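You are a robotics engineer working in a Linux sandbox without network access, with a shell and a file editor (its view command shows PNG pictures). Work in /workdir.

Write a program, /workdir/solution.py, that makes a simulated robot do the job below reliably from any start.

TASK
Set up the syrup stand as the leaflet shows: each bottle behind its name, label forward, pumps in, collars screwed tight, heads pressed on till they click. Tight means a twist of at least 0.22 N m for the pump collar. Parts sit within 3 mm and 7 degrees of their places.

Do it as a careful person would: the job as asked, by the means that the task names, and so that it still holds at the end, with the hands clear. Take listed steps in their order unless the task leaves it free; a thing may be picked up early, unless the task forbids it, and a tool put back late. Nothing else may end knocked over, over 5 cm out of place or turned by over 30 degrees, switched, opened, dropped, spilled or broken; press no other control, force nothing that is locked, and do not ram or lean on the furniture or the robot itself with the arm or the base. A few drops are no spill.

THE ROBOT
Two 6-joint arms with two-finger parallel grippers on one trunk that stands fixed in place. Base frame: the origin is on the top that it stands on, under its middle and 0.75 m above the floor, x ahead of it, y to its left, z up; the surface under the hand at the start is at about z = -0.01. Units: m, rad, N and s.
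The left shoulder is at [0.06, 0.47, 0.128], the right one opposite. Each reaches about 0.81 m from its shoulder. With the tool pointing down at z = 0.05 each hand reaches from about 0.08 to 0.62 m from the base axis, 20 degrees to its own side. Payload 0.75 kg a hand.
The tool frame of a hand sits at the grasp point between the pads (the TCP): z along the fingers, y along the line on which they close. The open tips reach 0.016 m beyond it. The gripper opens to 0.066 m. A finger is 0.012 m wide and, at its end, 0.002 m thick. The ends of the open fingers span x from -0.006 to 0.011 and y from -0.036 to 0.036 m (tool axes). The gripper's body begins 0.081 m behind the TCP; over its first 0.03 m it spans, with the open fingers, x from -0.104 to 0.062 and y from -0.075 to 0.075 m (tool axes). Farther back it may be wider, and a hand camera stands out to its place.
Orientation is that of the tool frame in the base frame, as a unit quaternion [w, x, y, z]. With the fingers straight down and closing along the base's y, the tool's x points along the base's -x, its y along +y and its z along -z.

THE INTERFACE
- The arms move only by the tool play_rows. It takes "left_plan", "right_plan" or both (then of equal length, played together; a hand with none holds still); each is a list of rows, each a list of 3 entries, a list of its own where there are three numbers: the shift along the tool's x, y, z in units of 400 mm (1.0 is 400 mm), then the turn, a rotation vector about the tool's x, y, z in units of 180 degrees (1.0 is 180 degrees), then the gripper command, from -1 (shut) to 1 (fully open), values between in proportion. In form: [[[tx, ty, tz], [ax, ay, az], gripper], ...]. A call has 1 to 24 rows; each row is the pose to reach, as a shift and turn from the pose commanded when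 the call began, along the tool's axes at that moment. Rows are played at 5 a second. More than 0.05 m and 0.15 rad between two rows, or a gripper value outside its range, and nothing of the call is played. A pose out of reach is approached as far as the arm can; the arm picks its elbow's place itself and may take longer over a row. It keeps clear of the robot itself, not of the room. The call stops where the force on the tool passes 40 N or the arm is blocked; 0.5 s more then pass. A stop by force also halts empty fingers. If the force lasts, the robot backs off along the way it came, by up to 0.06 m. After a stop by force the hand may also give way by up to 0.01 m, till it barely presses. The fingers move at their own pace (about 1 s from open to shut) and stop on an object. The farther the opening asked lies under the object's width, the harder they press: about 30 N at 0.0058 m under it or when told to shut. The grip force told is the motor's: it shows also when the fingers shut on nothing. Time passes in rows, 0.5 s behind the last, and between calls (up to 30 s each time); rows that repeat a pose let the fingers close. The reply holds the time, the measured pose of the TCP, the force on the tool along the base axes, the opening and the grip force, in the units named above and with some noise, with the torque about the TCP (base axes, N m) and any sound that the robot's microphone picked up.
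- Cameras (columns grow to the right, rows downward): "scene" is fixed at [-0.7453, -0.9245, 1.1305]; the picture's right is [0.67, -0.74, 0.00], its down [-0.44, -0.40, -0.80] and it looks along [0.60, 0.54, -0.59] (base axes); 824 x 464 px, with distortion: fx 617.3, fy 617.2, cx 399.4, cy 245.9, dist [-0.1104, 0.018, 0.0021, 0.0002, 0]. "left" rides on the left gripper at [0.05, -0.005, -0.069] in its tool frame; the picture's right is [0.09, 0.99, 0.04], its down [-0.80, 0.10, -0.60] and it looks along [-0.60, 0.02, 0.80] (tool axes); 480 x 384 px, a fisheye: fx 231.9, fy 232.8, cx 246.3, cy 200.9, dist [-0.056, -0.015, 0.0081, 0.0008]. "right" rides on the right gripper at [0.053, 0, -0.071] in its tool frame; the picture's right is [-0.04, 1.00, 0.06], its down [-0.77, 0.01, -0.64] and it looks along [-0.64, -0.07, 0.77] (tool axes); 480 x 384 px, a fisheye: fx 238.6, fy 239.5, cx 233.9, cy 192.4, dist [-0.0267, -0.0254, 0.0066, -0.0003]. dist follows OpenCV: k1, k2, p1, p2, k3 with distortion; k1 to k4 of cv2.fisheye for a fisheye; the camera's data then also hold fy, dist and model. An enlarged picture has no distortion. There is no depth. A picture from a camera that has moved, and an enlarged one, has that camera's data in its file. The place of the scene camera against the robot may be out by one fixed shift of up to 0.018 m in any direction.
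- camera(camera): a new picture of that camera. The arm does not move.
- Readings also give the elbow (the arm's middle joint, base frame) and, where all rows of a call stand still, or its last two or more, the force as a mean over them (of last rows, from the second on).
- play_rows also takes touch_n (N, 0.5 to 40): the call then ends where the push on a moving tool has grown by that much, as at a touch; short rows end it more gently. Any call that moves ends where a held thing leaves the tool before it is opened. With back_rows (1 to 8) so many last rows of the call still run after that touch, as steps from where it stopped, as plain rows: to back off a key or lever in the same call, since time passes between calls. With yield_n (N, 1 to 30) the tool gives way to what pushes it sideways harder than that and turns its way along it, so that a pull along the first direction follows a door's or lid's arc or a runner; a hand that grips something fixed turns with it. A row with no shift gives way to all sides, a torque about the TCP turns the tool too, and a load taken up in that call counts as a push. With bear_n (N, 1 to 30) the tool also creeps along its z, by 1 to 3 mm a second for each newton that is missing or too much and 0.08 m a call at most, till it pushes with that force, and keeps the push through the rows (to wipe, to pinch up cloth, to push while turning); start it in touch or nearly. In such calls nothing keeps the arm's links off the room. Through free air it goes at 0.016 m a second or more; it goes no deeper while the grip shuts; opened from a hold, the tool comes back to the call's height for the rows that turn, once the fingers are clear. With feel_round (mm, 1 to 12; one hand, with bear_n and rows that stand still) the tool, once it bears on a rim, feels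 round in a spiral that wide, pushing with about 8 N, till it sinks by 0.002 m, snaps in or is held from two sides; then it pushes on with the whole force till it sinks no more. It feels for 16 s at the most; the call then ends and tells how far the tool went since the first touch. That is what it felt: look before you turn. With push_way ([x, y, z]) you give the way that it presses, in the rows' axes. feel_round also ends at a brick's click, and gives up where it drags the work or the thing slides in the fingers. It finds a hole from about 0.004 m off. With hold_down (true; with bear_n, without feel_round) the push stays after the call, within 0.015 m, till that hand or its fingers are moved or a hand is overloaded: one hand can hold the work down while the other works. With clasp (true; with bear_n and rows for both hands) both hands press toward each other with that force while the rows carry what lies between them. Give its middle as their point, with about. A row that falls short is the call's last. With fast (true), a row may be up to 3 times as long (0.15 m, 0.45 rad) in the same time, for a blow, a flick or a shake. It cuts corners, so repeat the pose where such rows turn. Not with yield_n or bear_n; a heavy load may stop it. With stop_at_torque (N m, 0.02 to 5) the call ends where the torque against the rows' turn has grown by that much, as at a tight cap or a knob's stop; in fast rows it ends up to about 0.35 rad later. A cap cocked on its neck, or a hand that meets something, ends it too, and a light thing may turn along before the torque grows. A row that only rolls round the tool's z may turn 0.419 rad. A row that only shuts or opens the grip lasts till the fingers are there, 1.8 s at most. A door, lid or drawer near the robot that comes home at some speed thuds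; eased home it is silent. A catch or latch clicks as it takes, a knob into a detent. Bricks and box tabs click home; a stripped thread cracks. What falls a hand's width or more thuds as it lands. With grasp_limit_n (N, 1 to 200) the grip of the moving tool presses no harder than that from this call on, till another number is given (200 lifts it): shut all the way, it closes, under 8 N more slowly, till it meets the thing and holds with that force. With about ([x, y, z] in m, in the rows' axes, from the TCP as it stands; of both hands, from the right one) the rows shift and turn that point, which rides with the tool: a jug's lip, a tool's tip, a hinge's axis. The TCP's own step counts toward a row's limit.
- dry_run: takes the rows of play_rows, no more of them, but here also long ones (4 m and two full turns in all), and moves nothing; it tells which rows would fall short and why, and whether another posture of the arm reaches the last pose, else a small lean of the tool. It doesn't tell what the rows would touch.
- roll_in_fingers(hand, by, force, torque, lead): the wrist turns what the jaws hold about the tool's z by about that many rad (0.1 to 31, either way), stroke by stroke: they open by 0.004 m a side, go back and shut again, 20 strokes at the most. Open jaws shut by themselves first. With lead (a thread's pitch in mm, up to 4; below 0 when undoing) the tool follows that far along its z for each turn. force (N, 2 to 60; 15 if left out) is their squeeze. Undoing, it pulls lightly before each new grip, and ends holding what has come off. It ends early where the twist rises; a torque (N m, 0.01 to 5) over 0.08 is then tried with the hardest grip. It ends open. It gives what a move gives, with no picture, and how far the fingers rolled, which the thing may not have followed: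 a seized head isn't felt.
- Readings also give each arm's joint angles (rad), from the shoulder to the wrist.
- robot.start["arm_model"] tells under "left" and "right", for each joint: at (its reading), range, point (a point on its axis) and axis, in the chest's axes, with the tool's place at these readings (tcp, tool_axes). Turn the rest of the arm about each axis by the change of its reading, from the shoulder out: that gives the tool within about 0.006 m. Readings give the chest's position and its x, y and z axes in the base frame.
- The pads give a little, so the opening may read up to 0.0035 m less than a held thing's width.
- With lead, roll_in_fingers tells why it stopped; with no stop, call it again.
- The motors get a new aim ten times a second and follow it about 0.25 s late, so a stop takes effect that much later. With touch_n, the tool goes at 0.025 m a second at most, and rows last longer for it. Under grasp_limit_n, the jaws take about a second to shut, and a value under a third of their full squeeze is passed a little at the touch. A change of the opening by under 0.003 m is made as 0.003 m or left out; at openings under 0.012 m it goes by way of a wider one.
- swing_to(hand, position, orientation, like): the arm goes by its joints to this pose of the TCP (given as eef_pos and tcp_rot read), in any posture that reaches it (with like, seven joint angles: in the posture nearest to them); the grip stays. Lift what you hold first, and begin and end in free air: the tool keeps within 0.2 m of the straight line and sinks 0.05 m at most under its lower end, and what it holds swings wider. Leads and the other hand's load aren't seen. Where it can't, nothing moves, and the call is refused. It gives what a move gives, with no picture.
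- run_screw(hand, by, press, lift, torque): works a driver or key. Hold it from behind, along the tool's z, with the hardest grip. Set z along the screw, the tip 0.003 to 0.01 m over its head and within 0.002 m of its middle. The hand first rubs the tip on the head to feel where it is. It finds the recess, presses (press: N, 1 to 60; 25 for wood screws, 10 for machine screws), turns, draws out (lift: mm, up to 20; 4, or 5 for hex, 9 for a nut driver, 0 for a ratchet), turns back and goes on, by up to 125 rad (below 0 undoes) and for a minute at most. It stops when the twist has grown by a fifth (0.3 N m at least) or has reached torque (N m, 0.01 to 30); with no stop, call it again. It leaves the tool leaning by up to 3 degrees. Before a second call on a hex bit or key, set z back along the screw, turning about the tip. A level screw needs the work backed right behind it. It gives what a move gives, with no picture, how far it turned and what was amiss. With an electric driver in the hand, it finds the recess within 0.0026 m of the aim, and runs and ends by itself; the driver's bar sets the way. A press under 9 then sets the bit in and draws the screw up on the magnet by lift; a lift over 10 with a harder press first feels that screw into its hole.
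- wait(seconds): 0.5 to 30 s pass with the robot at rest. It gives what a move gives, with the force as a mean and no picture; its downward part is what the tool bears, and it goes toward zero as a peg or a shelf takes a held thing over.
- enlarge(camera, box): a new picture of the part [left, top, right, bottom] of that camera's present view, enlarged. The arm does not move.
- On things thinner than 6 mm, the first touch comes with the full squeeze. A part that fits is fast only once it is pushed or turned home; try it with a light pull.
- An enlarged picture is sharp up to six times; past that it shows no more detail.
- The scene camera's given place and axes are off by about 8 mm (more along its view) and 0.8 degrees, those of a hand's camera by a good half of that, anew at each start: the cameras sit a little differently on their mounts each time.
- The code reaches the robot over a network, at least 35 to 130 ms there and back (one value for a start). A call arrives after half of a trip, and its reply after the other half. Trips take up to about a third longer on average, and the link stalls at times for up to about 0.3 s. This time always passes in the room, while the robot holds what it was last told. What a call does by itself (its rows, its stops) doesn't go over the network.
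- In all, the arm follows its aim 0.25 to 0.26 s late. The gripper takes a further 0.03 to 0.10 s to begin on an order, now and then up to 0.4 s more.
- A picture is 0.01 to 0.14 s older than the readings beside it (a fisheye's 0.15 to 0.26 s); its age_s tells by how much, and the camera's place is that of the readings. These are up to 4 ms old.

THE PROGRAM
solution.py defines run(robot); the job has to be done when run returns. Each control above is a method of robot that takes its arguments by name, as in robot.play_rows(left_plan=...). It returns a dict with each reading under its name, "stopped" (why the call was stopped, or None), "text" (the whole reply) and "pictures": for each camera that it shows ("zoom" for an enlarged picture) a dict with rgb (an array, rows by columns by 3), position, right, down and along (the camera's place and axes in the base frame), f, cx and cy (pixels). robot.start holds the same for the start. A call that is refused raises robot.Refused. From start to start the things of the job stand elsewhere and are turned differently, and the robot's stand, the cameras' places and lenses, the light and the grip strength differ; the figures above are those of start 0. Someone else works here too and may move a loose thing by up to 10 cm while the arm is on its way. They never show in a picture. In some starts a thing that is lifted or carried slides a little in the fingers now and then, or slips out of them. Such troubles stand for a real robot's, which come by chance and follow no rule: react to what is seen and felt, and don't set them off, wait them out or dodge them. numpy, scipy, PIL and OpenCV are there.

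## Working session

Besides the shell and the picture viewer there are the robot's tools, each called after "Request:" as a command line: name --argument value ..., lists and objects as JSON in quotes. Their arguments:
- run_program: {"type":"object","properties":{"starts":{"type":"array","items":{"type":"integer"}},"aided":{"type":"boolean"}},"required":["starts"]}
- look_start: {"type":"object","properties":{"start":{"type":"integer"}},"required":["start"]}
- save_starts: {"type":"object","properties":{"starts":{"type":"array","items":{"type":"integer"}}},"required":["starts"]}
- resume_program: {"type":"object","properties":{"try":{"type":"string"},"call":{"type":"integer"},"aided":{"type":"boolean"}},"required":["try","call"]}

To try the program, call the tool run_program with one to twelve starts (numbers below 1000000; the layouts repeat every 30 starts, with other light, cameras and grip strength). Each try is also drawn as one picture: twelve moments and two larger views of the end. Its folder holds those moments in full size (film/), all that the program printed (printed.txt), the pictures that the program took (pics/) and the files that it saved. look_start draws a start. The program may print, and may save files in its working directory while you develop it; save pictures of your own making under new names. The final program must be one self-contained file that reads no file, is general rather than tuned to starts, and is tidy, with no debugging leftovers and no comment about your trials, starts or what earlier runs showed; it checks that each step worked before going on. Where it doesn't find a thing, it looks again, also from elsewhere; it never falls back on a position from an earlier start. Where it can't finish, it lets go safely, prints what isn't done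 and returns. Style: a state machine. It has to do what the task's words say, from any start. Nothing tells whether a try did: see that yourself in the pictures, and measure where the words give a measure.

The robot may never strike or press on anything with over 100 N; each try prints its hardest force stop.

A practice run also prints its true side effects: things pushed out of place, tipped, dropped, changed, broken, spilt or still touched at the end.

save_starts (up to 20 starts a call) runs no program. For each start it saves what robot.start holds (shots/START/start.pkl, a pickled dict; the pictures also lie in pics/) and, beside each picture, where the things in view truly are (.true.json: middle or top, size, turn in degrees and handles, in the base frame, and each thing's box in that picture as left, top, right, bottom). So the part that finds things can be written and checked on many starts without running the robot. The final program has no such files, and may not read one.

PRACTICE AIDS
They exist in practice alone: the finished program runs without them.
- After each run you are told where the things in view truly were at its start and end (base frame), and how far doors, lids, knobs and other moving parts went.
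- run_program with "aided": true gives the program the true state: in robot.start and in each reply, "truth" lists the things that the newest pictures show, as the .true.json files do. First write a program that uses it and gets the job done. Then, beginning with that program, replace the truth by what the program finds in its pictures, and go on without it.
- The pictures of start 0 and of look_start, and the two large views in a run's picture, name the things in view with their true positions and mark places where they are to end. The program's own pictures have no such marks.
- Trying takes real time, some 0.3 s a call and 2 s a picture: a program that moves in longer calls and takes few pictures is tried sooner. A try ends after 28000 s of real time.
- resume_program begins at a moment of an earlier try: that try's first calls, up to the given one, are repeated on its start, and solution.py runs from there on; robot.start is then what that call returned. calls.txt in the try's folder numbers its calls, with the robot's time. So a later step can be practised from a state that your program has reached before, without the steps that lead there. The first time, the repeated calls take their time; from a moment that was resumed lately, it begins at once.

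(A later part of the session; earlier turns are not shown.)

```bash
cd /workdir && wc -l src/* && ./rng 035_start65 0 280 | head -150
```

```text
   122 src/1_geometry.py
   304 src/2_arm.py
   245 src/3_vision.py
   275 src/4_shapes.py
    72 src/5_spotting.py
   340 src/6_world.py
   164 src/7_finding.py
   352 src/8_handling.py
   100 src/91_screwing.py
   195 src/92_job.py
  2169 total
[0] CALIBRATE 0 0 .0
[66] SEARCH 66 10 149.2
[114] measure vanilla bottle True .78 116 d [1.8 -.1 -1.4 -.3 -.1 -13.6] at [379.8 275.9 -3.7] -13.6 ([.39, .275, .054], 166.0, 0, [-.003, .111])
[114] label {3: .0}
[116] measure vanilla bottle True .95 139 d [-.3 .9 .5 .2 .1 -.5] at [379.5 276.8 -3.2] -14.1 ([.39, .275, .054], 166.0, 0, [-.003, .111])
[116] label {0: .01}
[119] measure vanilla bottle True .86 129 d [.3 -1.5 -.3 -.3 .1 .1] at [379.8 275.3 -3.5] -14.0 ([.39, .275, .054], 166.0, 0, [-.003, .111])
[119] label {2: 1.12}
[121] measure cherry bottle True .83 137 d [1.1 -2.9 -1. -.3 -.2 -15.4] at [319.1 157.1 -3.2] -15.4 ([.327, .156, .054], -106.0, 0, [-.003, .111])
[121] label {2: -.08, 3: 1.23}
[123] measure mint bottle True .84 141 d [1.1 -.3 -1.6 -.2 -.2 -28.6] at [181.1 145.7 -3.9] -28.6 ([.188, .146, .054], -119.0, 0, [-.003, .111])
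[123] label {2: -.02, 3: .8}
[125] measure collar True .78 54 d [2.5 1.4 2.7 .4 .3 -.] at [234.5 65.4 .4] -.0 ([.242, .064, .005], -107.0, 0, [-.003, .013])
[128] measure collar True .78 54 d [.1 1.8 1.6 -.4 -.1 -.] at [150.1 -20.2 -.7] -.0 ([.156, -.021, .005], -118.0, 0, [-.003, .013])
[131] measure collar True .8 55 d [-.4 -1.4 2.4 .4 .2 -.] at [187.6 12.6 .1] -.0 ([.194, .012, .005], -115.0, 0, [-.003, .013])
[134] measure head True .9 69 d [-2.4 -.5 .3 .1 .1 -4.7] at [107.6 -114.5 -2.] -136.7 ([.103, -.104, .007], -137.0, 0, [-.003, .017])
[136] measure head True .92 74 d [-.1 -1. .3 .1 . -.7] at [175.9 -137. -2.] -120.7 ([.168, -.13, .007], -121.0, 0, [-.003, .017])
[138] measure head True .93 77 d [-.7 -.1 -.2 -.1 .1 -1.7] at [141.3 -74.1 -2.5] -97.7 ([.132, -.072, .007], -98.0, 0, [-.003, .017])
[140] measure pump True .85 126 d [1.7 -10.7 1.7 .2 -.1 .] at [121.2 -328.7 10.3] -54.0 ([.124, -.329, .079], -15.0, 0, [.008, .15])
[141] measure pump False .24 34 d [-10.7 -7.1 -.7 -.3 . -.] at [139.3 -367.1 7.9] -54.0 ([.124, -.329, .079], -15.0, 0, [.008, .15])
[142] measure pump False .0 0 d [-10.3 6.9 . . . .] at [170.2 -395.1 8.6] -54.0 ([.124, -.329, .079], -15.0, 0, [.008, .15])
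[144] measure pump False .18 26 d [-9.7 -3.1 -5.8 -.2 .2 -.] at [140.3 -363.1 2.7] -54.0 ([.124, -.329, .079], -15.0, 0, [.008, .15])
[145] measure pump False .2 29 d [-4.2 -2.8 -1. -. . -.] at [176.3 -404.7 7.6] -54.0 ([.124, -.329, .079], -15.0, 0, [.008, .15])
[149] measure pump False .35 53 d [-10.7 6.8 -1.1 -. .2 -.] at [321.3 420.3 7.4] 36.0 ([.076, -.312, .079], -92.0, 0, [.008, .15])
[150] measure pump False .26 38 d [-10.7 4.7 -3.2 -.3 .2 -.] at [363.3 448.7 5.4] 36.0 ([.124, -.329, .079], -15.0, 0, [.008, .15])
[151] measure pump False .43 66 d [.1 -7.8 2. -.3 .2 -.] at [416.1 466.6 10.5] 36.0 ([.124, -.329, .079], -15.0, 0, [.008, .15])
[153] measure pump False .43 64 d [7.4 -7.7 1.9 . .2 .] at [339.5 405.8 10.5] 36.0 ([.076, -.312, .079], -92.0, 0, [.008, .15])
[154] measure pump False .58 85 d [-4.5 10.2 -1.9 -.1 . .] at [369.5 454.2 6.7] 36.0 ([.124, -.329, .079], -15.0, 0, [.008, .15])
[155] measure pump False .52 80 d [9.8 11.1 -4.6 -.3 -.5 .] at [425.7 485.6 3.9] 36.0 ([.124, -.329, .079], -15.0, 0, [.008, .15])
[158] measure pump False .15 23 d [-11.1 -7.3 3.7 -. .1 .] at [171.4 -143.1 12.3] -63.0 ([.124, -.329, .079], -15.0, 0, [.008, .15])
[159] measure pump False .31 44 d [6. 7.2 1.9 . .2 -.] at [212. -174.8 10.5] -63.0 ([.124, -.329, .079], -15.0, 0, [.008, .15])
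[160] measure pump False .11 16 d [3.1 12.5 4.6 -.1 .1 -.] at [232.6 -215.7 13.1] -63.0 ([.124, -.329, .079], -15.0, 0, [.008, .15])
[162] measure pump False .29 44 d [-.2 -1.5 . . -. -.] at [182.2 -137.3 8.6] -63.0 ([.124, -.329, .079], -15.0, 0, [.008, .15])
[163] measure pump False .25 36 d [7.8 9.4 -3.3 -.3 .1 -.] at [213.8 -172.6 5.2] -63.0 ([.124, -.329, .079], -15.0, 0, [.008, .15])
[164] measure pump False .0 0 d [-11.1 -5.1 . . . .] at [218.4 -233.4 8.6] -63.0 ([.124, -.329, .079], -15.0, 0, [.008, .15])
[168] measure pump False .59 85 d [1.6 -11.5 1.4 -.3 -.1 .] at [314.9 564.3 10.] -87.0 ([.027, -.296, .079], 148.0, 0, [.008, .15])
[169] measure pump False .56 83 d [6.8 10.1 1.1 -. -.1 -.] at [322.8 534.1 9.7] -87.0 ([.027, -.296, .079], 148.0, 0, [.008, .15])
[170] measure pump False .51 74 d [4.6 12.3 -4.4 .3 .2 -.] at [323.3 484.5 4.2] -87.0 ([.076, -.312, .079], -92.0, 0, [.008, .15])
[172] measure pump False .48 73 d [6. -4.3 -.5 -.3 -. .] at [319.3 571.5 8.1] -87.0 ([.027, -.296, .079], 148.0, 0, [.008, .15])
[173] measure pump False .52 76 d [-.2 -5.4 .1 -. -. .] at [315.8 518.6 8.7] -87.0 ([.027, -.296, .079], 148.0, 0, [.008, .15])
[174] measure pump False .52 65 d [12.2 2.2 -.4 .1 -.4 -.] at [330.9 474.4 8.2] -87.0 ([.076, -.312, .079], -92.0, 0, [.008, .15])
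[176] measure pump False .28 43 d [-6.6 10.2 -.4 -.1 -.1 -.] at [366.8 451.5 8.2] 42.0 ([.124, -.329, .079], -15.0, 0, [.008, .15])
[177] measure pump False .4 58 d [10.9 -.6 4.7 -.3 -.1 .] at [422.9 475.4 13.2] 42.0 ([.124, -.329, .079], -15.0, 0, [.008, .15])
[178] measure pump False .24 36 d [-12.1 3.5 .7 . -.3 .] at [438.4 514.2 9.2] 42.0 ([.124, -.329, .079], -15.0, 0, [.008, .15])
[180] measure pump False .54 79 d [-3.6 9.8 -.5 -.2 -.1 .] at [369.9 451.1 8.] 42.0 ([.124, -.329, .079], -15.0, 0, [.008, .15])
[181] measure pump False .47 68 d [-2.5 11.4 -. -.1 . .] at [409.5 487.4 8.6] 42.0 ([.124, -.329, .079], -15.0, 0, [.008, .15])
[182] measure pump False .58 88 d [-9.9 7.4 -2.9 -. .5 .] at [440.6 518.1 5.7] 42.0 ([.124, -.329, .079], -15.0, 0, [.008, .15])
[182] SEARCH 182 24 332.9
[233] measure pump False .13 20 d [-12.2 -.3 -.5 -. -.1 .] at [-24.1 341.7 8.1] .0 ([.027, -.296, .079], 148.0, 0, [.008, .15])
[234] measure pump False .19 27 d [-10.6 -2.2 .5 -.3 -.3 -.] at [29.4 339.8 9.1] -.0 ([.027, -.296, .079], 148.0, 0, [.008, .15])
[235] measure pump False .14 20 d [1.2 11.7 -.4 .2 -.1 .] at [93. 353.7 8.2] .0 ([.027, -.296, .079], 148.0, 0, [.008, .15])
[237] measure pump False .34 50 d [4.7 11.7 -2. -.3 -.4 -.] at [-7.2 353.7 6.6] -.0 ([.027, -.296, .079], 148.0, 0, [.008, .15])
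[238] measure pump False .32 48 d [-4.5 11.6 2.6 -.3 .1 .] at [35.5 353.6 11.2] .0 ([.027, -.296, .079], 148.0, 0, [.008, .15])
[239] measure pump False .1 16 d [-12.7 4.9 1.6 -.1 -. .] at [79.1 346.9 10.2] .0 ([.027, -.296, .079], 148.0, 0, [.008, .15])
[241] measure pump False .47 71 d [.6 2.5 5.1 -. .2 .] at [168.1 58.5 13.6] 54.0 ([.027, -.296, .079], 148.0, 0, [.008, .15])
[242] measure pump False .42 60 d [11.1 1.8 3.7 -.1 -.2 .] at [209.1 99.8 12.2] 54.0 ([.076, -.312, .079], -92.0, 0, [.008, .15])
[243] measure pump False .29 42 d [9. 3.9 3.5 .2 -.1 .] at [237.5 143.9 12.] 54.0 ([.076, -.312, .079], -92.0, 0, [.008, .15])
[245] measure pump False .49 73 d [6.2 -12.6 -2.6 -.3 -.3 -.] at [173.7 43.5 5.9] 54.0 ([.027, -.296, .079], 148.0, 0, [.008, .15])
[246] measure pump False .4 58 d [-.8 -11.5 -1. .3 .5 .] at [197.2 86.5 7.6] 54.0 ([.076, -.312, .079], -92.0, 0, [.008, .15])
[247] measure pump False .4 61 d [11.7 -3.4 .4 .2 -. .] at [240.2 136.6 8.9] 54.0 ([.076, -.312, .079], -92.0, 0, [.008, .15])
[250] measure pump True .8 117 d [3.8 .9 1.2 .1 -.1 .] at [72.5 -313.1 9.7] -18.0 ([.076, -.312, .079], -92.0, 0, [.008, .15])
[251] measure pump True .84 123 d [3.6 1.2 1.8 .2 -.1 -.] at [121.6 -328.8 10.4] -18.0 ([.124, -.329, .079], -15.0, 0, [.008, .15])
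[252] measure pump False .03 4 d [-3.7 -. . -. -. .] at [163.7 -346. 8.6] -18.0 ([.124, -.329, .079], -15.0, 0, [.008, .15])
[254] measure pump False .23 34 d [-7.1 -3.9 1.1 .2 -. -.] at [160.3 -350. 9.6] -18.0 ([.124, -.329, .079], -15.0, 0, [.008, .15])
[258] measure pump False .49 71 d [-3.2 11.1 -3.1 -.4 -. .] at [351.3 468.9 5.5] 33.0 ([.076, -.312, .079], -92.0, 0, [.008, .15])
[259] measure pump False .32 46 d [12.3 -3.3 -2.2 .4 -.1 -.] at [410.3 482.7 6.4] 33.0 ([.124, -.329, .079], -15.0, 0, [.008, .15])
[260] measure pump False .27 41 d [-14.7 2.2 3.7 -.3 .3 .] at [426.8 516.5 12.3] 33.0 ([.124, -.329, .079], -15.0, 0, [.008, .15])
[262] measure pump False .58 84 d [6.1 4.2 -.3 -.1 .1 .] at [360.6 461.9 8.3] 33.0 ([.076, -.312, .079], -92.0, 0, [.008, .15])
[263] measure pump False .55 81 d [-1. 10.5 1.7 -.4 .1 -.] at [397. 496.5 10.2] 33.0 ([.124, -.329, .079], -15.0, 0, [.008, .15])
[264] measure pump False .58 88 d [-4.4 9.7 -1.6 -.3 -.2 .] at [437.1 524. 6.9] 33.0 ([.124, -.329, .079], -15.0, 0, [.008, .15])
[267] measure pump False .29 42 d [-3. 9.1 -.2 -.1 -. -.] at [132.4 -101.2 8.3] 51.0 ([.076, -.312, .079], -92.0, 0, [.008, .15])
[268] measure pump False .28 41 d [-12.5 4.5 -6.3 . .2 -.] at [155.5 -65.5 2.2] 51.0 ([.076, -.312, .079], -92.0, 0, [.008, .15])
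[269] measure pump False .27 41 d [-2.9 4.9 -2. .2 .2 .] at [197.8 -24.8 6.5] 51.0 ([.076, -.312, .079], -92.0, 0, [.008, .15])
[271] measure pump False .13 19 d [14. 1.8 3.3 . -.1 .] at [149.3 -108.5 11.8] 51.0 ([.076, -.312, .079], -92.0, 0, [.008, .15])
[272] measure pump False .27 39 d [-2.9 -10.3 -1.3 .1 -.2 .] at [165.1 -80.3 7.3] 51.0 ([.076, -.312, .079], -92.0, 0, [.008, .15])
[273] measure pump False .3 43 d [6.9 5.7 -8.2 .1 .4 .] at [207.5 -24. .3] 51.0 ([.076, -.312, .079], -92.0, 0, [.008, .15])
[273] RECOVER 273 no bottle can be brought to its place 33 472.1
[273] RECOVER 273 no bottle can be brought to its place 33 472.1
[273] RECOVER 273 no bottle can be brought to its place 33 472.1
[273] RECOVER 273 no bottle can be brought to its place 33 472.1
[273] RECOVER 273 no bottle can be brought to its place 33 472.1
[273] RECOVER 273 no bottle can be brought to its place 34 472.1
[273] FINISH 273 34 472.1
```

```bash
cd /workdir && cat src/6_world.py src/7_finding.py
```

```text
# --------------------------------------------------------------------- world

POCKET_DEPTH = 0.0217
TALLEST = 0.165
# The trunk and the feet of the arms, in the base frame.
ROBOT_SOLIDS = [post(0.047, -0.02, 0.06), post(0.03, 0, 1, middle=(-0.012, 0))] + [
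    solid for y in (-0.47, 0.47)
    for solid in (post(0.075, -0.02, 0.2, (0.05, 0), (0.01, y)), post(0.008, -0.02, 0.08, (0.16, 0.1), (0, y)))]


class Thing:
    def __init__(self, kind, pose, flavour=None):
        self.kind, self.pose, self.flavour = kind, pose, flavour
        self.weight = BOTTLE_WEIGHT if flavour else 0.0
        self.home, self.slot, self.done = pose, None, False

    def __str__(self):
        return f"{self.flavour} {self.kind}" if self.flavour else self.kind


class World:
    """What is known of the things on the table. A thing's slot is the pocket where it has been fitted."""

    def __init__(self):
        self.scale = 1.0
        self.stand, self.order = None, None
        self.things, self.failed_moves = [], []
        self.places = []  # where things have stood: the leaflet and the clutter begin beyond these

    @property
    def table(self):
        return self.stand.pose.p[2] - self.scale * STAND_HEIGHT if self.stand else 0.0

    @property
    def lying(self):
        return Pose(self.scale * LYING.p, LYING.R)

    @property
    def surveyed(self):
        """Whether all that stands tall is known."""
        return not self.missing("bottle") and not self.missing("holder")

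    def missing(self, kind, flavour=None):
        known = [thing for thing in self.things if kind in thing.kind and flavour in (None, thing.flavour)]
        return (1 if flavour or kind == "holder" else 3) - len(known)

    def shift(self, thing, pose):
        """Gives a thing a new pose; the stand takes along what is fitted in it."""
        for other in self.things if thing is self.stand else []:
            if other.slot is not None:
                other.pose = pose @ thing.pose.inv() @ other.pose
        thing.pose = pose

    def loose(self, kind):
        return [thing for thing in self.things if thing.kind == kind and thing.slot is None]

    def fitted(self, kind, slot):
        return next((thing for thing in self.things if thing.kind == kind and thing.slot == slot), None)

    def pocket(self, slot):
        return self.stand.pose @ Pose(self.scale * np.array([(slot - 1) * PITCH, POCKET_Y, -POCKET_DEPTH]))

    def seat(self, kind, slot):
        """Where a part is to end, by the part that it goes on."""
        if kind == "bottle":
            return self.pocket(slot)
        below, height = {"pump": ("bottle", BOTTLE_HEIGHT - PUMP_SEAT), "collar": ("pump", COLLAR_SEAT),
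                         "head": ("pump", PUMP_HEIGHT - HEAD_SOCKET)}[kind]
        return Pose(self.fitted(below, slot).pose(self.scale * height * EZ), rz(self.stand.pose.yaw))

    def over_stand(self, points):
        return (abs(self.stand.pose.inv()(points)[..., :2]) < np.divide(STAND_TOP, 2)).all(-1)

    def outline(self, thing):
        if thing.kind == "stand":
            return stand_outline(self.order)
        if thing.kind == "bottle" and thing in self.things:
            sunk = self.over_stand(thing.pose.p) * (self.stand.pose.p[2] - thing.pose.p[2])
            return labelled_bottle_outline(thing.flavour, sunk / self.scale)
        if thing.kind == "bottle":
            return bottle_outline(thing.flavour)
        if thing.kind == "fallen bottle":
            return fallen_bottle_outline(thing.flavour)
        if thing.kind == "pump":
            collared = thing.slot is not None and self.fitted("collar", thing.slot)
            return functools.partial(pump_outline, lowest=COLLAR_SEAT + COLLAR_HEIGHT + THREAD_LENGTH if collared else PUMP_SEAT)
        return {"collar": collar_outline if thing.slot is None else fitted_collar_outline, "head": head_outline}[thing.kind]

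    def chart(self, views):
        """A chart on which things are sought first before the leaflet, and never on the robot or the stand."""
        chart = Chart(views)
        ahead, aside = np.moveaxis(chart.xy, -1, 0)
        points = np.dstack([ahead, aside, 0 * ahead])
        x, y, _ = np.moveaxis(self.stand.pose.inv()(points), -1, 0)
        chart.likely[(y > 0.05 + 0.25 * abs(x)) | (ahead < 0)] = 0.4
        chart.likely[self.over_stand(points)] = 0
        chart.likely[(ahead < 0.17) & (abs(aside) > 0.36) | (np.hypot(ahead, aside) < 0.06)] = 0
        return chart

    def bodies(self, kind, rim=0.0):
        """The corners of each solid of a kind of thing, in its own frame."""
        round_about = ring(1, 0, ANY_STEP, 24)[1::2, :3]
        return [np.vstack([solid[:3] + (solid[6] + rim) * round_about + solid[3:6] * np.sign(round_about + end * EZ)
                           for end in (-1, 1)]) for solid in self.scale * np.array(SOLIDS[kind])]

    def points(self, kind):
        return np.vstack(self.bodies(kind))


class Obstacles:
    """What an arm and its load have to keep clear of."""

    def __init__(self, world, arm, without=()):
        self.world, self.arm = world, arm
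        things = [thing for thing in world.things if thing is not arm.held and thing not in without]
        solids = [(Pose(), solid) for solid in ROBOT_SOLIDS]
        solids += [(thing.pose, world.scale * solid) for thing in things for solid in SOLIDS[thing.kind]]
        if world.surveyed:
            sides = [place[1] for place in world.places]
            edges = max(sides + [0.36]) + 0.07, min(sides + [-0.48]) - 0.09
            solids += [(Pose(), post(0, 0, TALLEST, (0.4, 0.3), (0.58, y + 0.3 * np.sign(y)))) for y in edges]
        else:
            solids.append((Pose(), post(0, 0, TALLEST, (2, 2))))
        self.middles = np.array([pose(solid[:3]) for pose, solid in solids])
        self.axes = np.array([pose.R for pose, _ in solids])
        self.sizes = np.array([solid[3:] for _, solid in solids])

    def behind(self, points):
        """The distance to the leaflet that leans back behind the things, and to the wall."""
        if not self.world.stand:
            return 0.48 - 0.2 * np.maximum(-points[:, 1], 0) - points[:, 0]
        from_stand = self.world.stand.pose.inv()
        x, y, _ = from_stand(points).T
        height = points[:, 2] - self.world.table
        known = from_stand([self.world.stand.pose.p] + self.world.places) + 0.025 * EY
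        known = np.vstack([known, (-0.12, 0.055, 0), (0.12, 0.055, 0)])
        foot = (known[:, 1] - 0.12 * abs(x[:, None] - known[:, 0])).max(1)
        leaflet = np.max([0.9 * (foot + 0.5 * height - y), height - 0.27, abs(x) - 0.38], axis=0)
        return np.minimum(leaflet, foot + 0.2 - y)

    def distance(self, points):
        extents = norm(self.sizes[:, :3], axis=1) + self.sizes[:, 3]
        near = norm(self.middles - np.clip(self.middles, points.min(0), points.max(0)), axis=1) < extents + 0.08
        over = abs((points - self.middles[near, None]) @ self.axes[near]) - self.sizes[near, None, :3]
        beside = np.hypot(*np.maximum(over[..., :2], 0).T).T + np.minimum(over[..., :2].max(-1), 0) - self.sizes[near, 3:]
        above = over[..., 2]
        gaps = np.hypot(np.maximum(beside, 0), np.maximum(above, 0)) + np.minimum(np.maximum(beside, above), 0)
        return np.minimum(gaps.min(0, initial=0.08), self.behind(points))

    def clearance(self, pose, points):
        """How far some points that ride with the tool, and the forearm, are from everything."""
        joints = self.arm.chain(self.arm.inverse(pose))[1]
        gaps = self.distance(np.vstack([np.linspace(joints[2], joints[3], 9)[3:], pose(points)]))
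        return min(gaps[:6].min() - 0.045, gaps[6:].min())


def carried_points(world, arm):
    """Points over the hand and its load, in the tool frame."""
    hand = hand_points(max(arm.gap(), arm.opening))
    return np.vstack([hand, arm.in_hand(world.points(arm.held.kind))]) if arm.held else hand


def plan_travel(world, arm, goal):
    """The lowest way to a pose that is clear of everything, or None."""
    start, obstacles, points = arm.pose(), Obstacles(world, arm), carried_points(world, arm)
    least_ease = min(0, arm.ease(start), arm.ease(goal)) - 0.03
    detours = [np.zeros(3)] + [length * level(angle) for length in (0.03, 0.06) for angle in np.arange(8) * np.pi / 4]
    for detour, margin, lift in itertools.product(detours, (0.022, 0.008), np.arange(0, 0.36, 0.025)):
        height = min(start.p[2], goal.p[2]) + lift
        up, over = (arm.drawn_in(pose.moved(detour).raised(max(0, height - pose.p[2]))) for pose in (start, goal))
        if min(obstacles.clearance(pose, points) for pose in (up, over)) < margin:
            continue
        legs = [(line(start, up, 0.018), min(obstacles.clearance(start, points) - 2 * MM, 3 * MM), start, up),
                ((arm.sweep if arm.held else arm.swing)(up, over), margin, None, None),
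                (line(over, goal, 0.018), min(obstacles.clearance(goal, points) - 2 * MM, 3 * MM), over, goal)]
        legs = [(poses, least) for poses, least, a, b in legs if a is None or norm(a.p - b.p) > MM]
        if all(arm.ease(pose) > least_ease and obstacles.clearance(pose, points) > least
               for poses, least in legs for pose in poses):
            return [pose for poses, _ in legs for pose in poses]
    return None


def travel(world, arm, goal):
    poses = plan_travel(world, arm, goal)
    if poses is None:
        raise Trouble(f"the {arm.name} arm finds no clear way")
    arm.glide(poses + [goal])


def approach(world, arm, goal):
    """Travels to where fine work begins."""
    travel(world, arm, goal)
    arm.anchor()


def park(world, arm):
    goal = Pose([0.25, 0.43 * arm.side, 0.26], tool_rot(-0.2 * arm.side))
    if not world.stand:
        arm.glide(arm.swing(arm.pose(), goal))
    elif norm(arm.pose().p - goal.p) > 0.04:
        travel(world, arm, goal)


def make_room(world, arms, arm):
    for other in arms:
        if other is not arm:
            park(world, other)


def viewpoint(world, arm, point, distance, azimuth, slant):
    """A safe pose from which the camera sees a point past the fingers, or None."""
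    R = tool_rot(azimuth, slant - 14 * DEG)
    pose = Pose(point - distance * tool_rot(azimuth, slant)[:, 2] - R @ arm.told_mount.p, R)
    return pose if arm.ease(pose) > 0.03 and Obstacles(world, arm).clearance(pose, hand_points(FULL_GAP)) > 0.03 else None


def overlook(world, arm, x, y):
    """A picture of a part of the table, from as straight above as the arm gets; None if it can't."""
    point = np.array([x, y, world.table])
    for slant, turn in itertools.product(np.array([8, 16, 0, 24, 32, -10, 40]) * DEG, (0, 0.5, -0.5)):
        pose = viewpoint(world, arm, point, 0.34 / np.cos(slant), heading(point - arm.shoulder) + turn, slant)
        if pose and plan_travel(world, arm, pose):
            travel(world, arm, pose)
            return look(arm)
    return None


def close_view(world, arm, thing, reach):
    """An enlarged view of a thing, without what stands before it."""
    points = world.points(thing.kind)
    if thing.kind == "pump" and thing is not arm.held:
        points[:, 2] = np.maximum(points[:, 2], world.scale * (COLLAR_SEAT if thing.slot is not None else PUMP_SEAT))
    if arm.held:
        arm.held.pose = arm.pose() @ arm.in_hand
    middle = thing.pose(points.mean(0))
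    view = zoom(arm, thing.pose(points + reach * (unit(points * [1, 1, 0]) - (points[:, 2:] < MM) * (thing is arm.held) * EZ)))
    for other in world.things:
        if other is not thing and other.kind not in ("stand", "holder") and (other.slot is None or other.slot != thing.slot):
            for body in world.bodies(other.kind, MM):
                if thing.kind == "stand" or norm(other.pose(body.mean(0)) - view.camera.p) < norm(middle - view.camera.p):
                    view.hide(other.pose(body))
    return view


# --------------------------------------------------------------- calibration

STAND_SEARCH = [(0.34, -0.05), (0.42, 0.0), (0.26, -0.1), (0.42, -0.15), (0.26, 0.05), (0.4, 0.12)]


class Calibration:
    """Finds the errors of both arms, and the stand's pose and scale, from pictures of the stand."""

    def __init__(self, world, arms):
        self.world, self.arms, self.shots = world, arms, []

    def run(self):
        world = self.world
        for arm in self.arms:
            self.find_stand(arm)
            for number, pose in enumerate(self.poses(arm, 12)):
                if plan_travel(world, arm, pose):
                    travel(world, arm, pose)
                    view = zoom(arm, world.stand.pose(corners(0, (0.25, 0.11, 0))), 6 if number > 3 else 25)
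                    if self.take(view, self.fit(view, world.stand.pose, world.order, 0.03)) and number < 5:
                        self.solve()
            park(world, arm)
        misfits = self.solve()
        for arm in self.arms:
            if sum(misfit < 9 for shot, misfit in zip(self.shots, misfits) if shot[0] is arm) < 8:
                raise Trouble(f"the {arm.name} hand's pictures of the stand don't agree")

    def find_stand(self, arm):
        world = self.world
        for x, y in ([world.stand.pose.p[:2]] if world.stand else []) + STAND_SEARCH:
            view = overlook(world, arm, x, y)
            for guess, order in spot_stand(view) if view else []:
                fit = self.fit(view, guess, order, 0.012)
                if self.take(view, fit):
                    if not world.stand:
                        world.stand, world.order = Thing("stand", fit.pose.upright()), order
                        world.things.append(world.stand)
                    self.solve()
                    return
        raise Trouble("the stand was not found")

    def poses(self, arm, count):
        """Views of the stand with the joints as different as can be."""
        chance, obstacles = np.random.default_rng(0), Obstacles(self.world, arm)
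        stand = self.world.stand.pose.p
        out, poses = heading(stand - arm.shoulder), []
        for _ in range(2500):
            lean = np.cross(level(out + chance.uniform(-0.6, 1.1) * arm.side), EZ) * chance.uniform(0, 0.9)
            R = rotm(lean) @ tool_rot(out + chance.uniform(-2.6, 2.6))
            pose = Pose(stand - R @ [chance.uniform(-0.06, -0.02), 0, chance.uniform(0.17, 0.33)], R)
            if pose.p[2] > 0.2 and arm.ease(pose) > 0.08 and obstacles.clearance(pose, hand_points(FULL_GAP)) > 0.03:
                poses.append(pose)
        joints = np.array([arm.inverse(pose) for pose in poses])
        joints, chosen = joints / joints.std(0), [0]
        while len(chosen) < count:
            chosen.append(norm(joints[:, None] - joints[chosen], axis=2).min(1).argmax())
        chosen.sort(key=lambda i: (joints[i, 5] < 0, abs(joints[i, 5])))
        return [poses[i] for i in chosen]

    def fit(self, view, guess, order, reach):
        outline, scale, spread = stand_outline(order), self.world.scale, np.repeat([0.03, 0.1], 3)
        guess, = search(outline, scale, view, guess.turned(np.array([-4, 0, 4]) * DEG), reach)
        return Fit(outline, scale, [view], Fit(outline, scale, [view], guess, spread, 8 * MM).pose, spread)

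    def take(self, view, fit):
        if fit.match < 0.75 or fit.support < 180:
            return False
        seen = view.camera.inv() @ fit.pose
        spread = np.linalg.inv(fit.information) / 2 + np.diag(np.repeat([0.2 * MM, 0.05 * DEG], 3) ** 2)
        weight = np.linalg.cholesky(np.linalg.inv(spread)).T
        self.shots.append((view.arm, view.joints, Pose(seen.p / self.world.scale, seen.R), weight))
        return True

    def misfits(self, x):
        stand, errors = Pose(x[:3], rz(x[3])), dict(zip(self.arms, np.split(x[5:], 2)))
        return np.array([
            weight @ (arm.true_forward(q, errors[arm]) @ arm.mount(errors[arm]) @ Pose(seen.p * x[4], seen.R)).to(stand)
            for arm, q, seen, weight in self.shots])

    def solve(self):
        """Updates the stand, the scale and the arms' errors. Gives how badly each picture fits."""
        world = self.world
        x = np.r_[world.stand.pose.p, world.stand.pose.yaw, world.scale, self.arms[0].errors, self.arms[1].errors]
        usual = np.r_[x[:2], STAND_HEIGHT - 5 * MM, x[3], 1, np.zeros(len(x) - 5)]
        prior = np.r_[1, 1, 5 * MM, 1, 0.03, ARM_ERROR_SPREAD, ARM_ERROR_SPREAD] ** -2
        for tolerance in (100, 12, 6):
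            misfits = self.misfits(x)
            J = np.stack([(self.misfits(x + 1e-6 * step) - misfits).ravel() / 1e-6 for step in np.eye(len(x))], 1)
            weight = np.repeat(1 / (1 + (norm(misfits, axis=1) / tolerance) ** 2), 6)
            x = x + np.linalg.solve(J.T @ (J * weight[:, None]) + np.diag(prior),
                                    prior * (usual - x) - J.T @ (weight * misfits.ravel()))
        world.stand.pose, world.scale = Pose(x[:3], rz(x[3])), x[4]
        self.arms[0].errors, self.arms[1].errors = np.split(x[5:], 2)
        return norm(self.misfits(x), axis=1)


# ------------------------------------------------------------------- finding

SURVEY = [(0.08, 0.25), (0.1, 0.08), (0.22, 0.02), (0.36, 0.03), (0.46, 0.15), (0.33, 0.17), (0.2, 0.2), (0.22, 0.34),
          (0.35, 0.33), (0.48, 0.32)]
SURVEY += [(x, -y) for x, y in SURVEY] + [(0.5, -0.46), (0.33, -0.46)]
# The share of its outline by which a thing is known on the table, and in the stand, where the background is busy.
LEAST_MATCH = {"stand": 0.7, "bottle": 0.55, "fallen bottle": 0.5, "pump": 0.6, "collar": 0.65, "head": 0.75}
LEAST_FITTED_MATCH = 0.55
EYE_CATCH = {"bottle": 0.06, "fallen bottle": BOTTLE_HALF, "holder": HOLDER_HEIGHT, "pump": PUMP_STEP}
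ROUND = ("pump", "collar")


def measure(world, thing, view, reach, turn=8 * DEG, tilt=0.3 * DEG):
    """Corrects the pose of a thing that stands about where it is thought to. False if it isn't there."""
    outline, turn = world.outline(thing), 0 if thing.kind in ROUND else turn
    poses = thing.pose.upright().turned(np.linspace(-turn, turn, 2 * int(turn / (4 * DEG)) + 1))
    spread = [0.01, 0.01, (0.1 if thing.kind == "fallen bottle" else 3) * MM, tilt, tilt, turn + 1e-4]
    fit = max((Fit(outline, world.scale, [view], guess, spread, 1.5 * MM)
               for guess in search(outline, world.scale, view, poses, reach, 3, steps=14)), key=lambda fit: fit.match)
    least = LEAST_MATCH[thing.kind] if thing.slot is None else LEAST_FITTED_MATCH
    found = fit.match > least and abs(fit.pose.p[2] - thing.pose.p[2]) < 0.008
    if found:
        world.shift(thing, fit.pose)
    return found


def label_contrasts(world, bottle, view):
    """For each face that the view shows, by its quarter turns, how much it has of the label's bands."""
    contrasts = {}
    bands = np.array([[(x, -BOTTLE_HALF, z) for x in np.linspace(-0.01, 0.01, 9) for z in np.linspace(low, high, 11)[2:-2]]
                      for low, high in zip(LABEL_BANDS, LABEL_BANDS[1:])])
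    for quarter in range(4):
        pose = bottle.pose @ Pose(R=rz(quarter * np.pi / 2))
        points = pose(world.scale * bands)
        pixels = view.pixels(points)
        if unit(view.camera.p - points.mean((0, 1))) @ pose.R[:, 1] < -0.17 and view.shows(pixels).mean() > 0.9:
            low, middle, high = np.log(sample(view.rgb, pixels).min(-1) + 8)
            contrasts[quarter] = min(np.median(low), np.median(high)) - np.percentile(middle, 25)
    return contrasts


def look_round(world, arms, thing):
    """Brings a camera to one side of a thing after another. Yields the arm each time."""
    point = thing.pose.p + world.scale * EYE_CATCH.get(thing.kind, 0.01) * EZ
    arm = min(arms, key=lambda arm: (bool(arm.held), norm(point - arm.shoulder)))
    make_room(world, arms, arm)
    out, seen = heading(point - arm.shoulder), []
    sides = list(out + np.array([0, 30, -30, 60, -60, 90, -90, 120, -120, 150, -150]) * DEG)
    while sides:
        side = max(sides, key=lambda side: min([abs(wrap(side - other)) for other in seen] + [80 * DEG]))
        sides.remove(side)
        for slant in np.array([36, 30] if thing.kind == "bottle" else [18, 28, 8]) * DEG:
            pose = viewpoint(world, arm, point, max(0.3 - point[2], 0.17) / np.cos(slant), side, slant)
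            if pose and plan_travel(world, arm, pose):
                travel(world, arm, pose)
                seen.append(side)
                yield arm
                break


def inspect(world, arms, thing):
    """Whether a closer look confirms a thing."""
    return any(measure(world, thing, close_view(world, arm, thing, 0.014), 0.012, 16 * DEG)
               for arm in itertools.islice(look_round(world, arms, thing), 2))


def inspect_bottle(world, arms, bottle):
    """Whether closer looks confirm a bottle and show which face has the label."""
    faces, misses = {}, 0
    for arm in look_round(world, arms, bottle):
        view = close_view(world, arm, bottle, 0.016)
        if measure(world, bottle, view, 0.014, 8 * DEG if faces else 44 * DEG):
            faces.update(label_contrasts(world, bottle, view))
        else:
            misses += 1
        labelled = [quarter for quarter in faces if faces[quarter] > 0.25] or set(range(4)) - set(faces)
        if len(labelled) == 1:
            bottle.pose = bottle.pose @ Pose(R=rz(labelled.pop() * np.pi / 2))
            return True
        if misses > 1 + len(faces):
            break
    return False


def inspect_fallen_bottle(world, arms, bottle):
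    """Whether closer looks confirm a fallen bottle and show which end has the neck."""
    ends, misses = np.zeros(2), 0
    for arm in itertools.islice(look_round(world, arms, bottle), 4):
        view = close_view(world, arm, bottle, 0.035)
        if measure(world, bottle, view, 0.014, 16 * DEG):
            ends += [view.edge_score(placed_edges(fallen_neck_outline, pose, world.scale, view), np.zeros((1, 3)), 2.5)[0]
                     for pose in bottle.pose.turned([0, np.pi])]
        else:
            misses += 1
        if misses > 1 or ends.max() > 2 * ends.min():
            break
    bottle.pose, = bottle.pose.turned([ends.argmax() * np.pi])
    return ends.any()


def inspect_holder(world, arms, holder):
    """The pumps that closer looks show in the holder."""
    seats = [holder.pose @ Pose(world.scale * np.array([slot * HOLDER_PITCH, 0, HOLDER_HEIGHT - PUMP_SEAT]))
             for slot in (-1, 0, 1)]
    pumps, found = [Thing("pump", seat) for seat in seats], []
    for arm in itertools.islice(look_round(world, arms, holder), 2):
        found += [pump for pump in pumps
                  if pump not in found and measure(world, pump, close_view(world, arm, pump, 0.014), 0.012)]
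        if len(found) >= world.missing("pump"):
            break
    return found


def identify(world, arms, views):
    """Adds to the world what is missing in it and is found in the views."""
    chart = world.chart(views)

    def candidates(kind, spot, *flavour):
        missing = functools.partial(world.missing, kind.split()[-1], *flavour)
        fresh = (Thing(kind, pose, *flavour) for pose in (spot(chart, world.table, world.scale, *flavour) if missing() else [])
                 if all(norm((pose.p - other.pose.p)[:2]) > 0.02 for other in world.things))
        return itertools.takewhile(lambda _: missing(), itertools.islice(fresh, 5))

    sought = [("bottle", spot_bottles, inspect_bottle, flavour) for flavour in FLAVOURS]
    sought += [("fallen bottle", spot_fallen_bottles, inspect_fallen_bottle, flavour) for flavour in FLAVOURS]
    for kind, spot, confirm, *flavour in sought + [("collar", spot_collars, inspect), ("head", spot_heads, inspect)]:
        for thing in candidates(kind, spot, *flavour):
            if confirm(world, arms, thing):
                world.things.append(thing)
    for holder in candidates("holder", spot_holders):
        pumps = inspect_holder(world, arms, holder)
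        if len(pumps) >= world.missing("pump"):
            world.things += [holder] + pumps
    world.places += [thing.pose.p for thing in world.things]


def survey(world, arms, places):
    """Looks at places of the table from above and takes up what is found there."""
    views = []
    for x, y in places:
        arm = min(arms, key=lambda arm: abs(arm.shoulder[1] - y))
        make_room(world, arms, arm)
        views += filter(None, [overlook(world, arm, x, y)])
    for view, thing in itertools.product(views, world.things):
        for body in world.bodies(thing.kind) if thing.slot is not None else []:
            view.hide(thing.pose(body))
    if views:
        identify(world, arms, views)


def refind_stand(world, arms):
    """Looks for the stand anew. Gives how far it has been moved."""
    stand, before = world.stand, world.stand.pose
    for (x, y), arm in itertools.product([before.p[:2]] + STAND_SEARCH, [arm for arm in arms if not arm.held]):
        make_room(world, arms, arm)
        view = overlook(world, arm, x, y)
        for guess in [before] + [pose for pose, order in spot_stand(view) if order == world.order] if view else []:
            world.shift(stand, Pose([*guess.p[:2], before.p[2]], guess.R))
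            if measure(world, stand, close_view(world, arm, stand, 0.02), 0.015):
                return norm(stand.pose.p - before.p)
            world.shift(stand, before)
    raise Trouble("the stand was not found")
```

```bash
cd /workdir && cat src/92_job.py
```

```text
# ------------------------------------------------------------- state machine

# The leaflet's steps, each with the order in which the slots are best filled.
STEPS = {"bottle": (2, 1, 0), "pump": (0, 1, 2), "collar": (0, 1, 2), "head": (0, 1, 2)}
MOST_SETBACKS = 6


class Job:
    """Each state is a method that does one step, checks it and gives the next state. Any trouble leads to recover."""

    def __init__(self, robot):
        self.link, self.world = Link(robot), World()
        self.arms = [Arm(self.link, name) for name in ("left", "right")]
        self.calibrated = False
        self.tours = [SURVEY, np.add(SURVEY, 0.04)]
        self.move = self.part = self.trouble = None
        self.setbacks = 0

    def run(self):
        state = self.calibrate
        while state:
            try:
                state = state()
            except Trouble as trouble:
                self.trouble, self.setbacks = trouble, self.setbacks + 1
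                state = self.recover if self.setbacks <= MOST_SETBACKS else self.finish

    def calibrate(self):
        for arm in self.arms:
            arm.anchor()
        for arm in self.arms:
            park(self.world, arm)
        Calibration(self.world, self.arms).run()
        self.calibrated = True
        return self.choose

    def choose(self):
        world = self.world
        if not self.calibrated:
            return self.calibrate
        if any(arm.held for arm in self.arms):
            return self.stand_up if self.move.target.tilt > 45 * DEG else self.place
        if self.tours and any(world.missing(kind) for kind in STEPS):
            return self.search
        for kind, slots in STEPS.items():
            parts = {slot: world.fitted(kind, slot) for slot in slots}
            for self.part in parts.values():
                if self.part and not self.part.done:
                    return {"collar": self.screw, "head": self.press}.get(kind, self.check)
            if not all(parts.values()):
                self.move = choose_move(world, self.arms, kind, [slot for slot in slots if not parts[slot]])
                return self.take
        return self.finish

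    def search(self):
        survey(self.world, self.arms, self.tours.pop(0))
        return self.choose

    def take(self):
        make_room(self.world, self.arms, self.move.arm)
        take(self.world, self.move)
        return self.choose

    def stand_up(self):
        """Sets a fallen bottle on its foot. It is then sought anew, for its label."""
        _, arm, bottle, _, target, _ = self.move
        make_room(self.world, self.arms, arm)
        set_down(self.world, arm, target)
        bottle.kind, arm.in_hand = "bottle", arm.in_hand @ self.world.lying
        let_go(self.world, arm)
        self.forget(bottle)
        return self.choose

    def place(self):
        _, arm, thing, _, target, slot = self.move
        make_room(self.world, self.arms, arm)
        if slot is None:
            set_down(self.world, arm, target)
        else:
            fit = {"bottle": fit_bottle, "pump": fit_pump, "collar": fit_collar, "head": fit_head}[thing.kind]
            seat = self.world.seat(thing.kind, slot)
            fit(self.world, arm, slot, Pose(seat.p, target.R) if thing.kind in ROUND else seat)
        thing.slot = slot
        let_go(self.world, arm)
        return self.choose

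    def screw(self):
        screw_collar(self.world, self.arms, self.part.slot)
        return self.accept

    def press(self):
        world, head = self.world, self.part
        seat = world.seat("head", head.slot)
        if not self.link.clicked():
            head.pose = seat.raised(HEAD_SOCKET / 2)
            self.move = self.move._replace(arm=press_head(world, self.arms, head))
        if not self.link.clicked():
            raise Trouble("the head doesn't click")
        head.pose = seat
        return self.check

    def check(self):
        world, part, expected = self.world, self.part, self.part.pose
        trouble = Lost(part, "is not seen in its place")
        for arm in itertools.chain([self.move.arm], itertools.islice(look_round(world, self.arms, part), 2)):
            part.pose = expected
            if measure(world, part, close_view(world, arm, part, 0.01), 0.008, tilt=(2 if part.kind == "head" else 0.3) * DEG):
                off = world.seat(part.kind, part.slot).to(part.pose)
                if norm(off[:2]) < 5 * MM and abs(off[2]) < 6 * MM and (part.kind in ROUND or abs(off[5]) < 6 * DEG):
                    return self.accept
                trouble = Misplaced(part, "doesn't sit right")
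        raise trouble

    def put_back(self):
        arm = self.move.arm
        make_room(self.world, self.arms, arm)
        set_down(self.world, arm, arm.held.home)
        let_go(self.world, arm)
        return self.choose

    def accept(self):
        self.part.done, self.setbacks = True, 0
        self.world.failed_moves.clear()
        return self.choose

    def recover(self):
        world, thing = self.world, getattr(self.trouble, "thing", None)
        world.failed_moves += filter(None, [self.move])
        lost = None if isinstance(self.trouble, Misplaced) else thing
        for arm in self.arms:
            if arm.held and (arm.empty() or "left the tool" in str(self.trouble)):
                arm.grip(0)
            if arm.held and arm.empty():
                arm.held.pose = arm.pose() @ arm.in_hand
                lost, arm.held = arm.held, None
        unfitted = lost and lost.slot is None and lost is not world.stand
        gone = self.forget(lost) if unfitted else []
        held = next((arm.held for arm in self.arms if arm.held), None)
        if held and held is thing and norm((held.pose.p - held.home.p)[:2]) < 0.01:
            return self.put_back
        for arm in self.arms:
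            withdraw(world, arm)
        if unfitted:
            lost.pose = lost.home
            if inspect(world, self.arms, lost):
                world.things += gone
        elif lost:
            refind_stand(world, self.arms)
            if lost is not world.stand and not inspect(world, self.arms, lost) and not lost.done:
                self.forget(lost)
        elif thing and thing.kind != "head":
            thing.slot = None
        return self.put_back if held and (held is thing or self.setbacks % 3 == 0) else self.choose

    def forget(self, lost):
        """Strikes a thing from the world, so that it is sought: where it was, round about, and then everywhere."""
        gone = [lost]
        if lost.kind == "pump" and lost.slot is None:
            gone = self.world.loose("pump") + self.world.loose("holder")
        self.world.things = [thing for thing in self.world.things if thing not in gone]
        place = lost.pose.p[:2]
        self.tours = [[place], place + ring(0.09, 0, ANY_STEP, 5)[:, :2], SURVEY]
        return gone

    def finish(self):
        world = self.world
        for arm in self.arms:
            with contextlib.suppress(Trouble):
                withdraw(world, arm)
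                if arm.held:
                    self.put_back()
            with contextlib.suppress(Trouble):
                park(world, arm)
        undone = [f"{kind} {slot + 1}" for kind, slot in itertools.product(STEPS, range(3))
                  if not (world.fitted(kind, slot) and world.fitted(kind, slot).done)]
        print(f"Not done: {', '.join(undone)}. Last trouble: {self.trouble}." if undone else "The syrup stand is set up.")


def withdraw(world, arm):
    """Frees an empty hand, and draws the hand straight up till it and its load are clear."""
    if not arm.held and arm.opening < FULL_GAP:
        arm.relax()
        arm.grip(min(max(arm.gap() + 0.012, arm.opening), FULL_GAP))
    start, obstacles, points = arm.pose(), Obstacles(world, arm), carried_points(world, arm)
    for rise in np.arange(0, 0.16, 0.01):
        if obstacles.clearance(arm.drawn_in(start.raised(rise)), points) > 0.012:
            break
    if rise:
        arm.insist(arm.follow([arm.drawn_in(pose) for pose in line(start, start.raised(rise), 0.008)]))


def run(robot):
    Job(robot).run()
```

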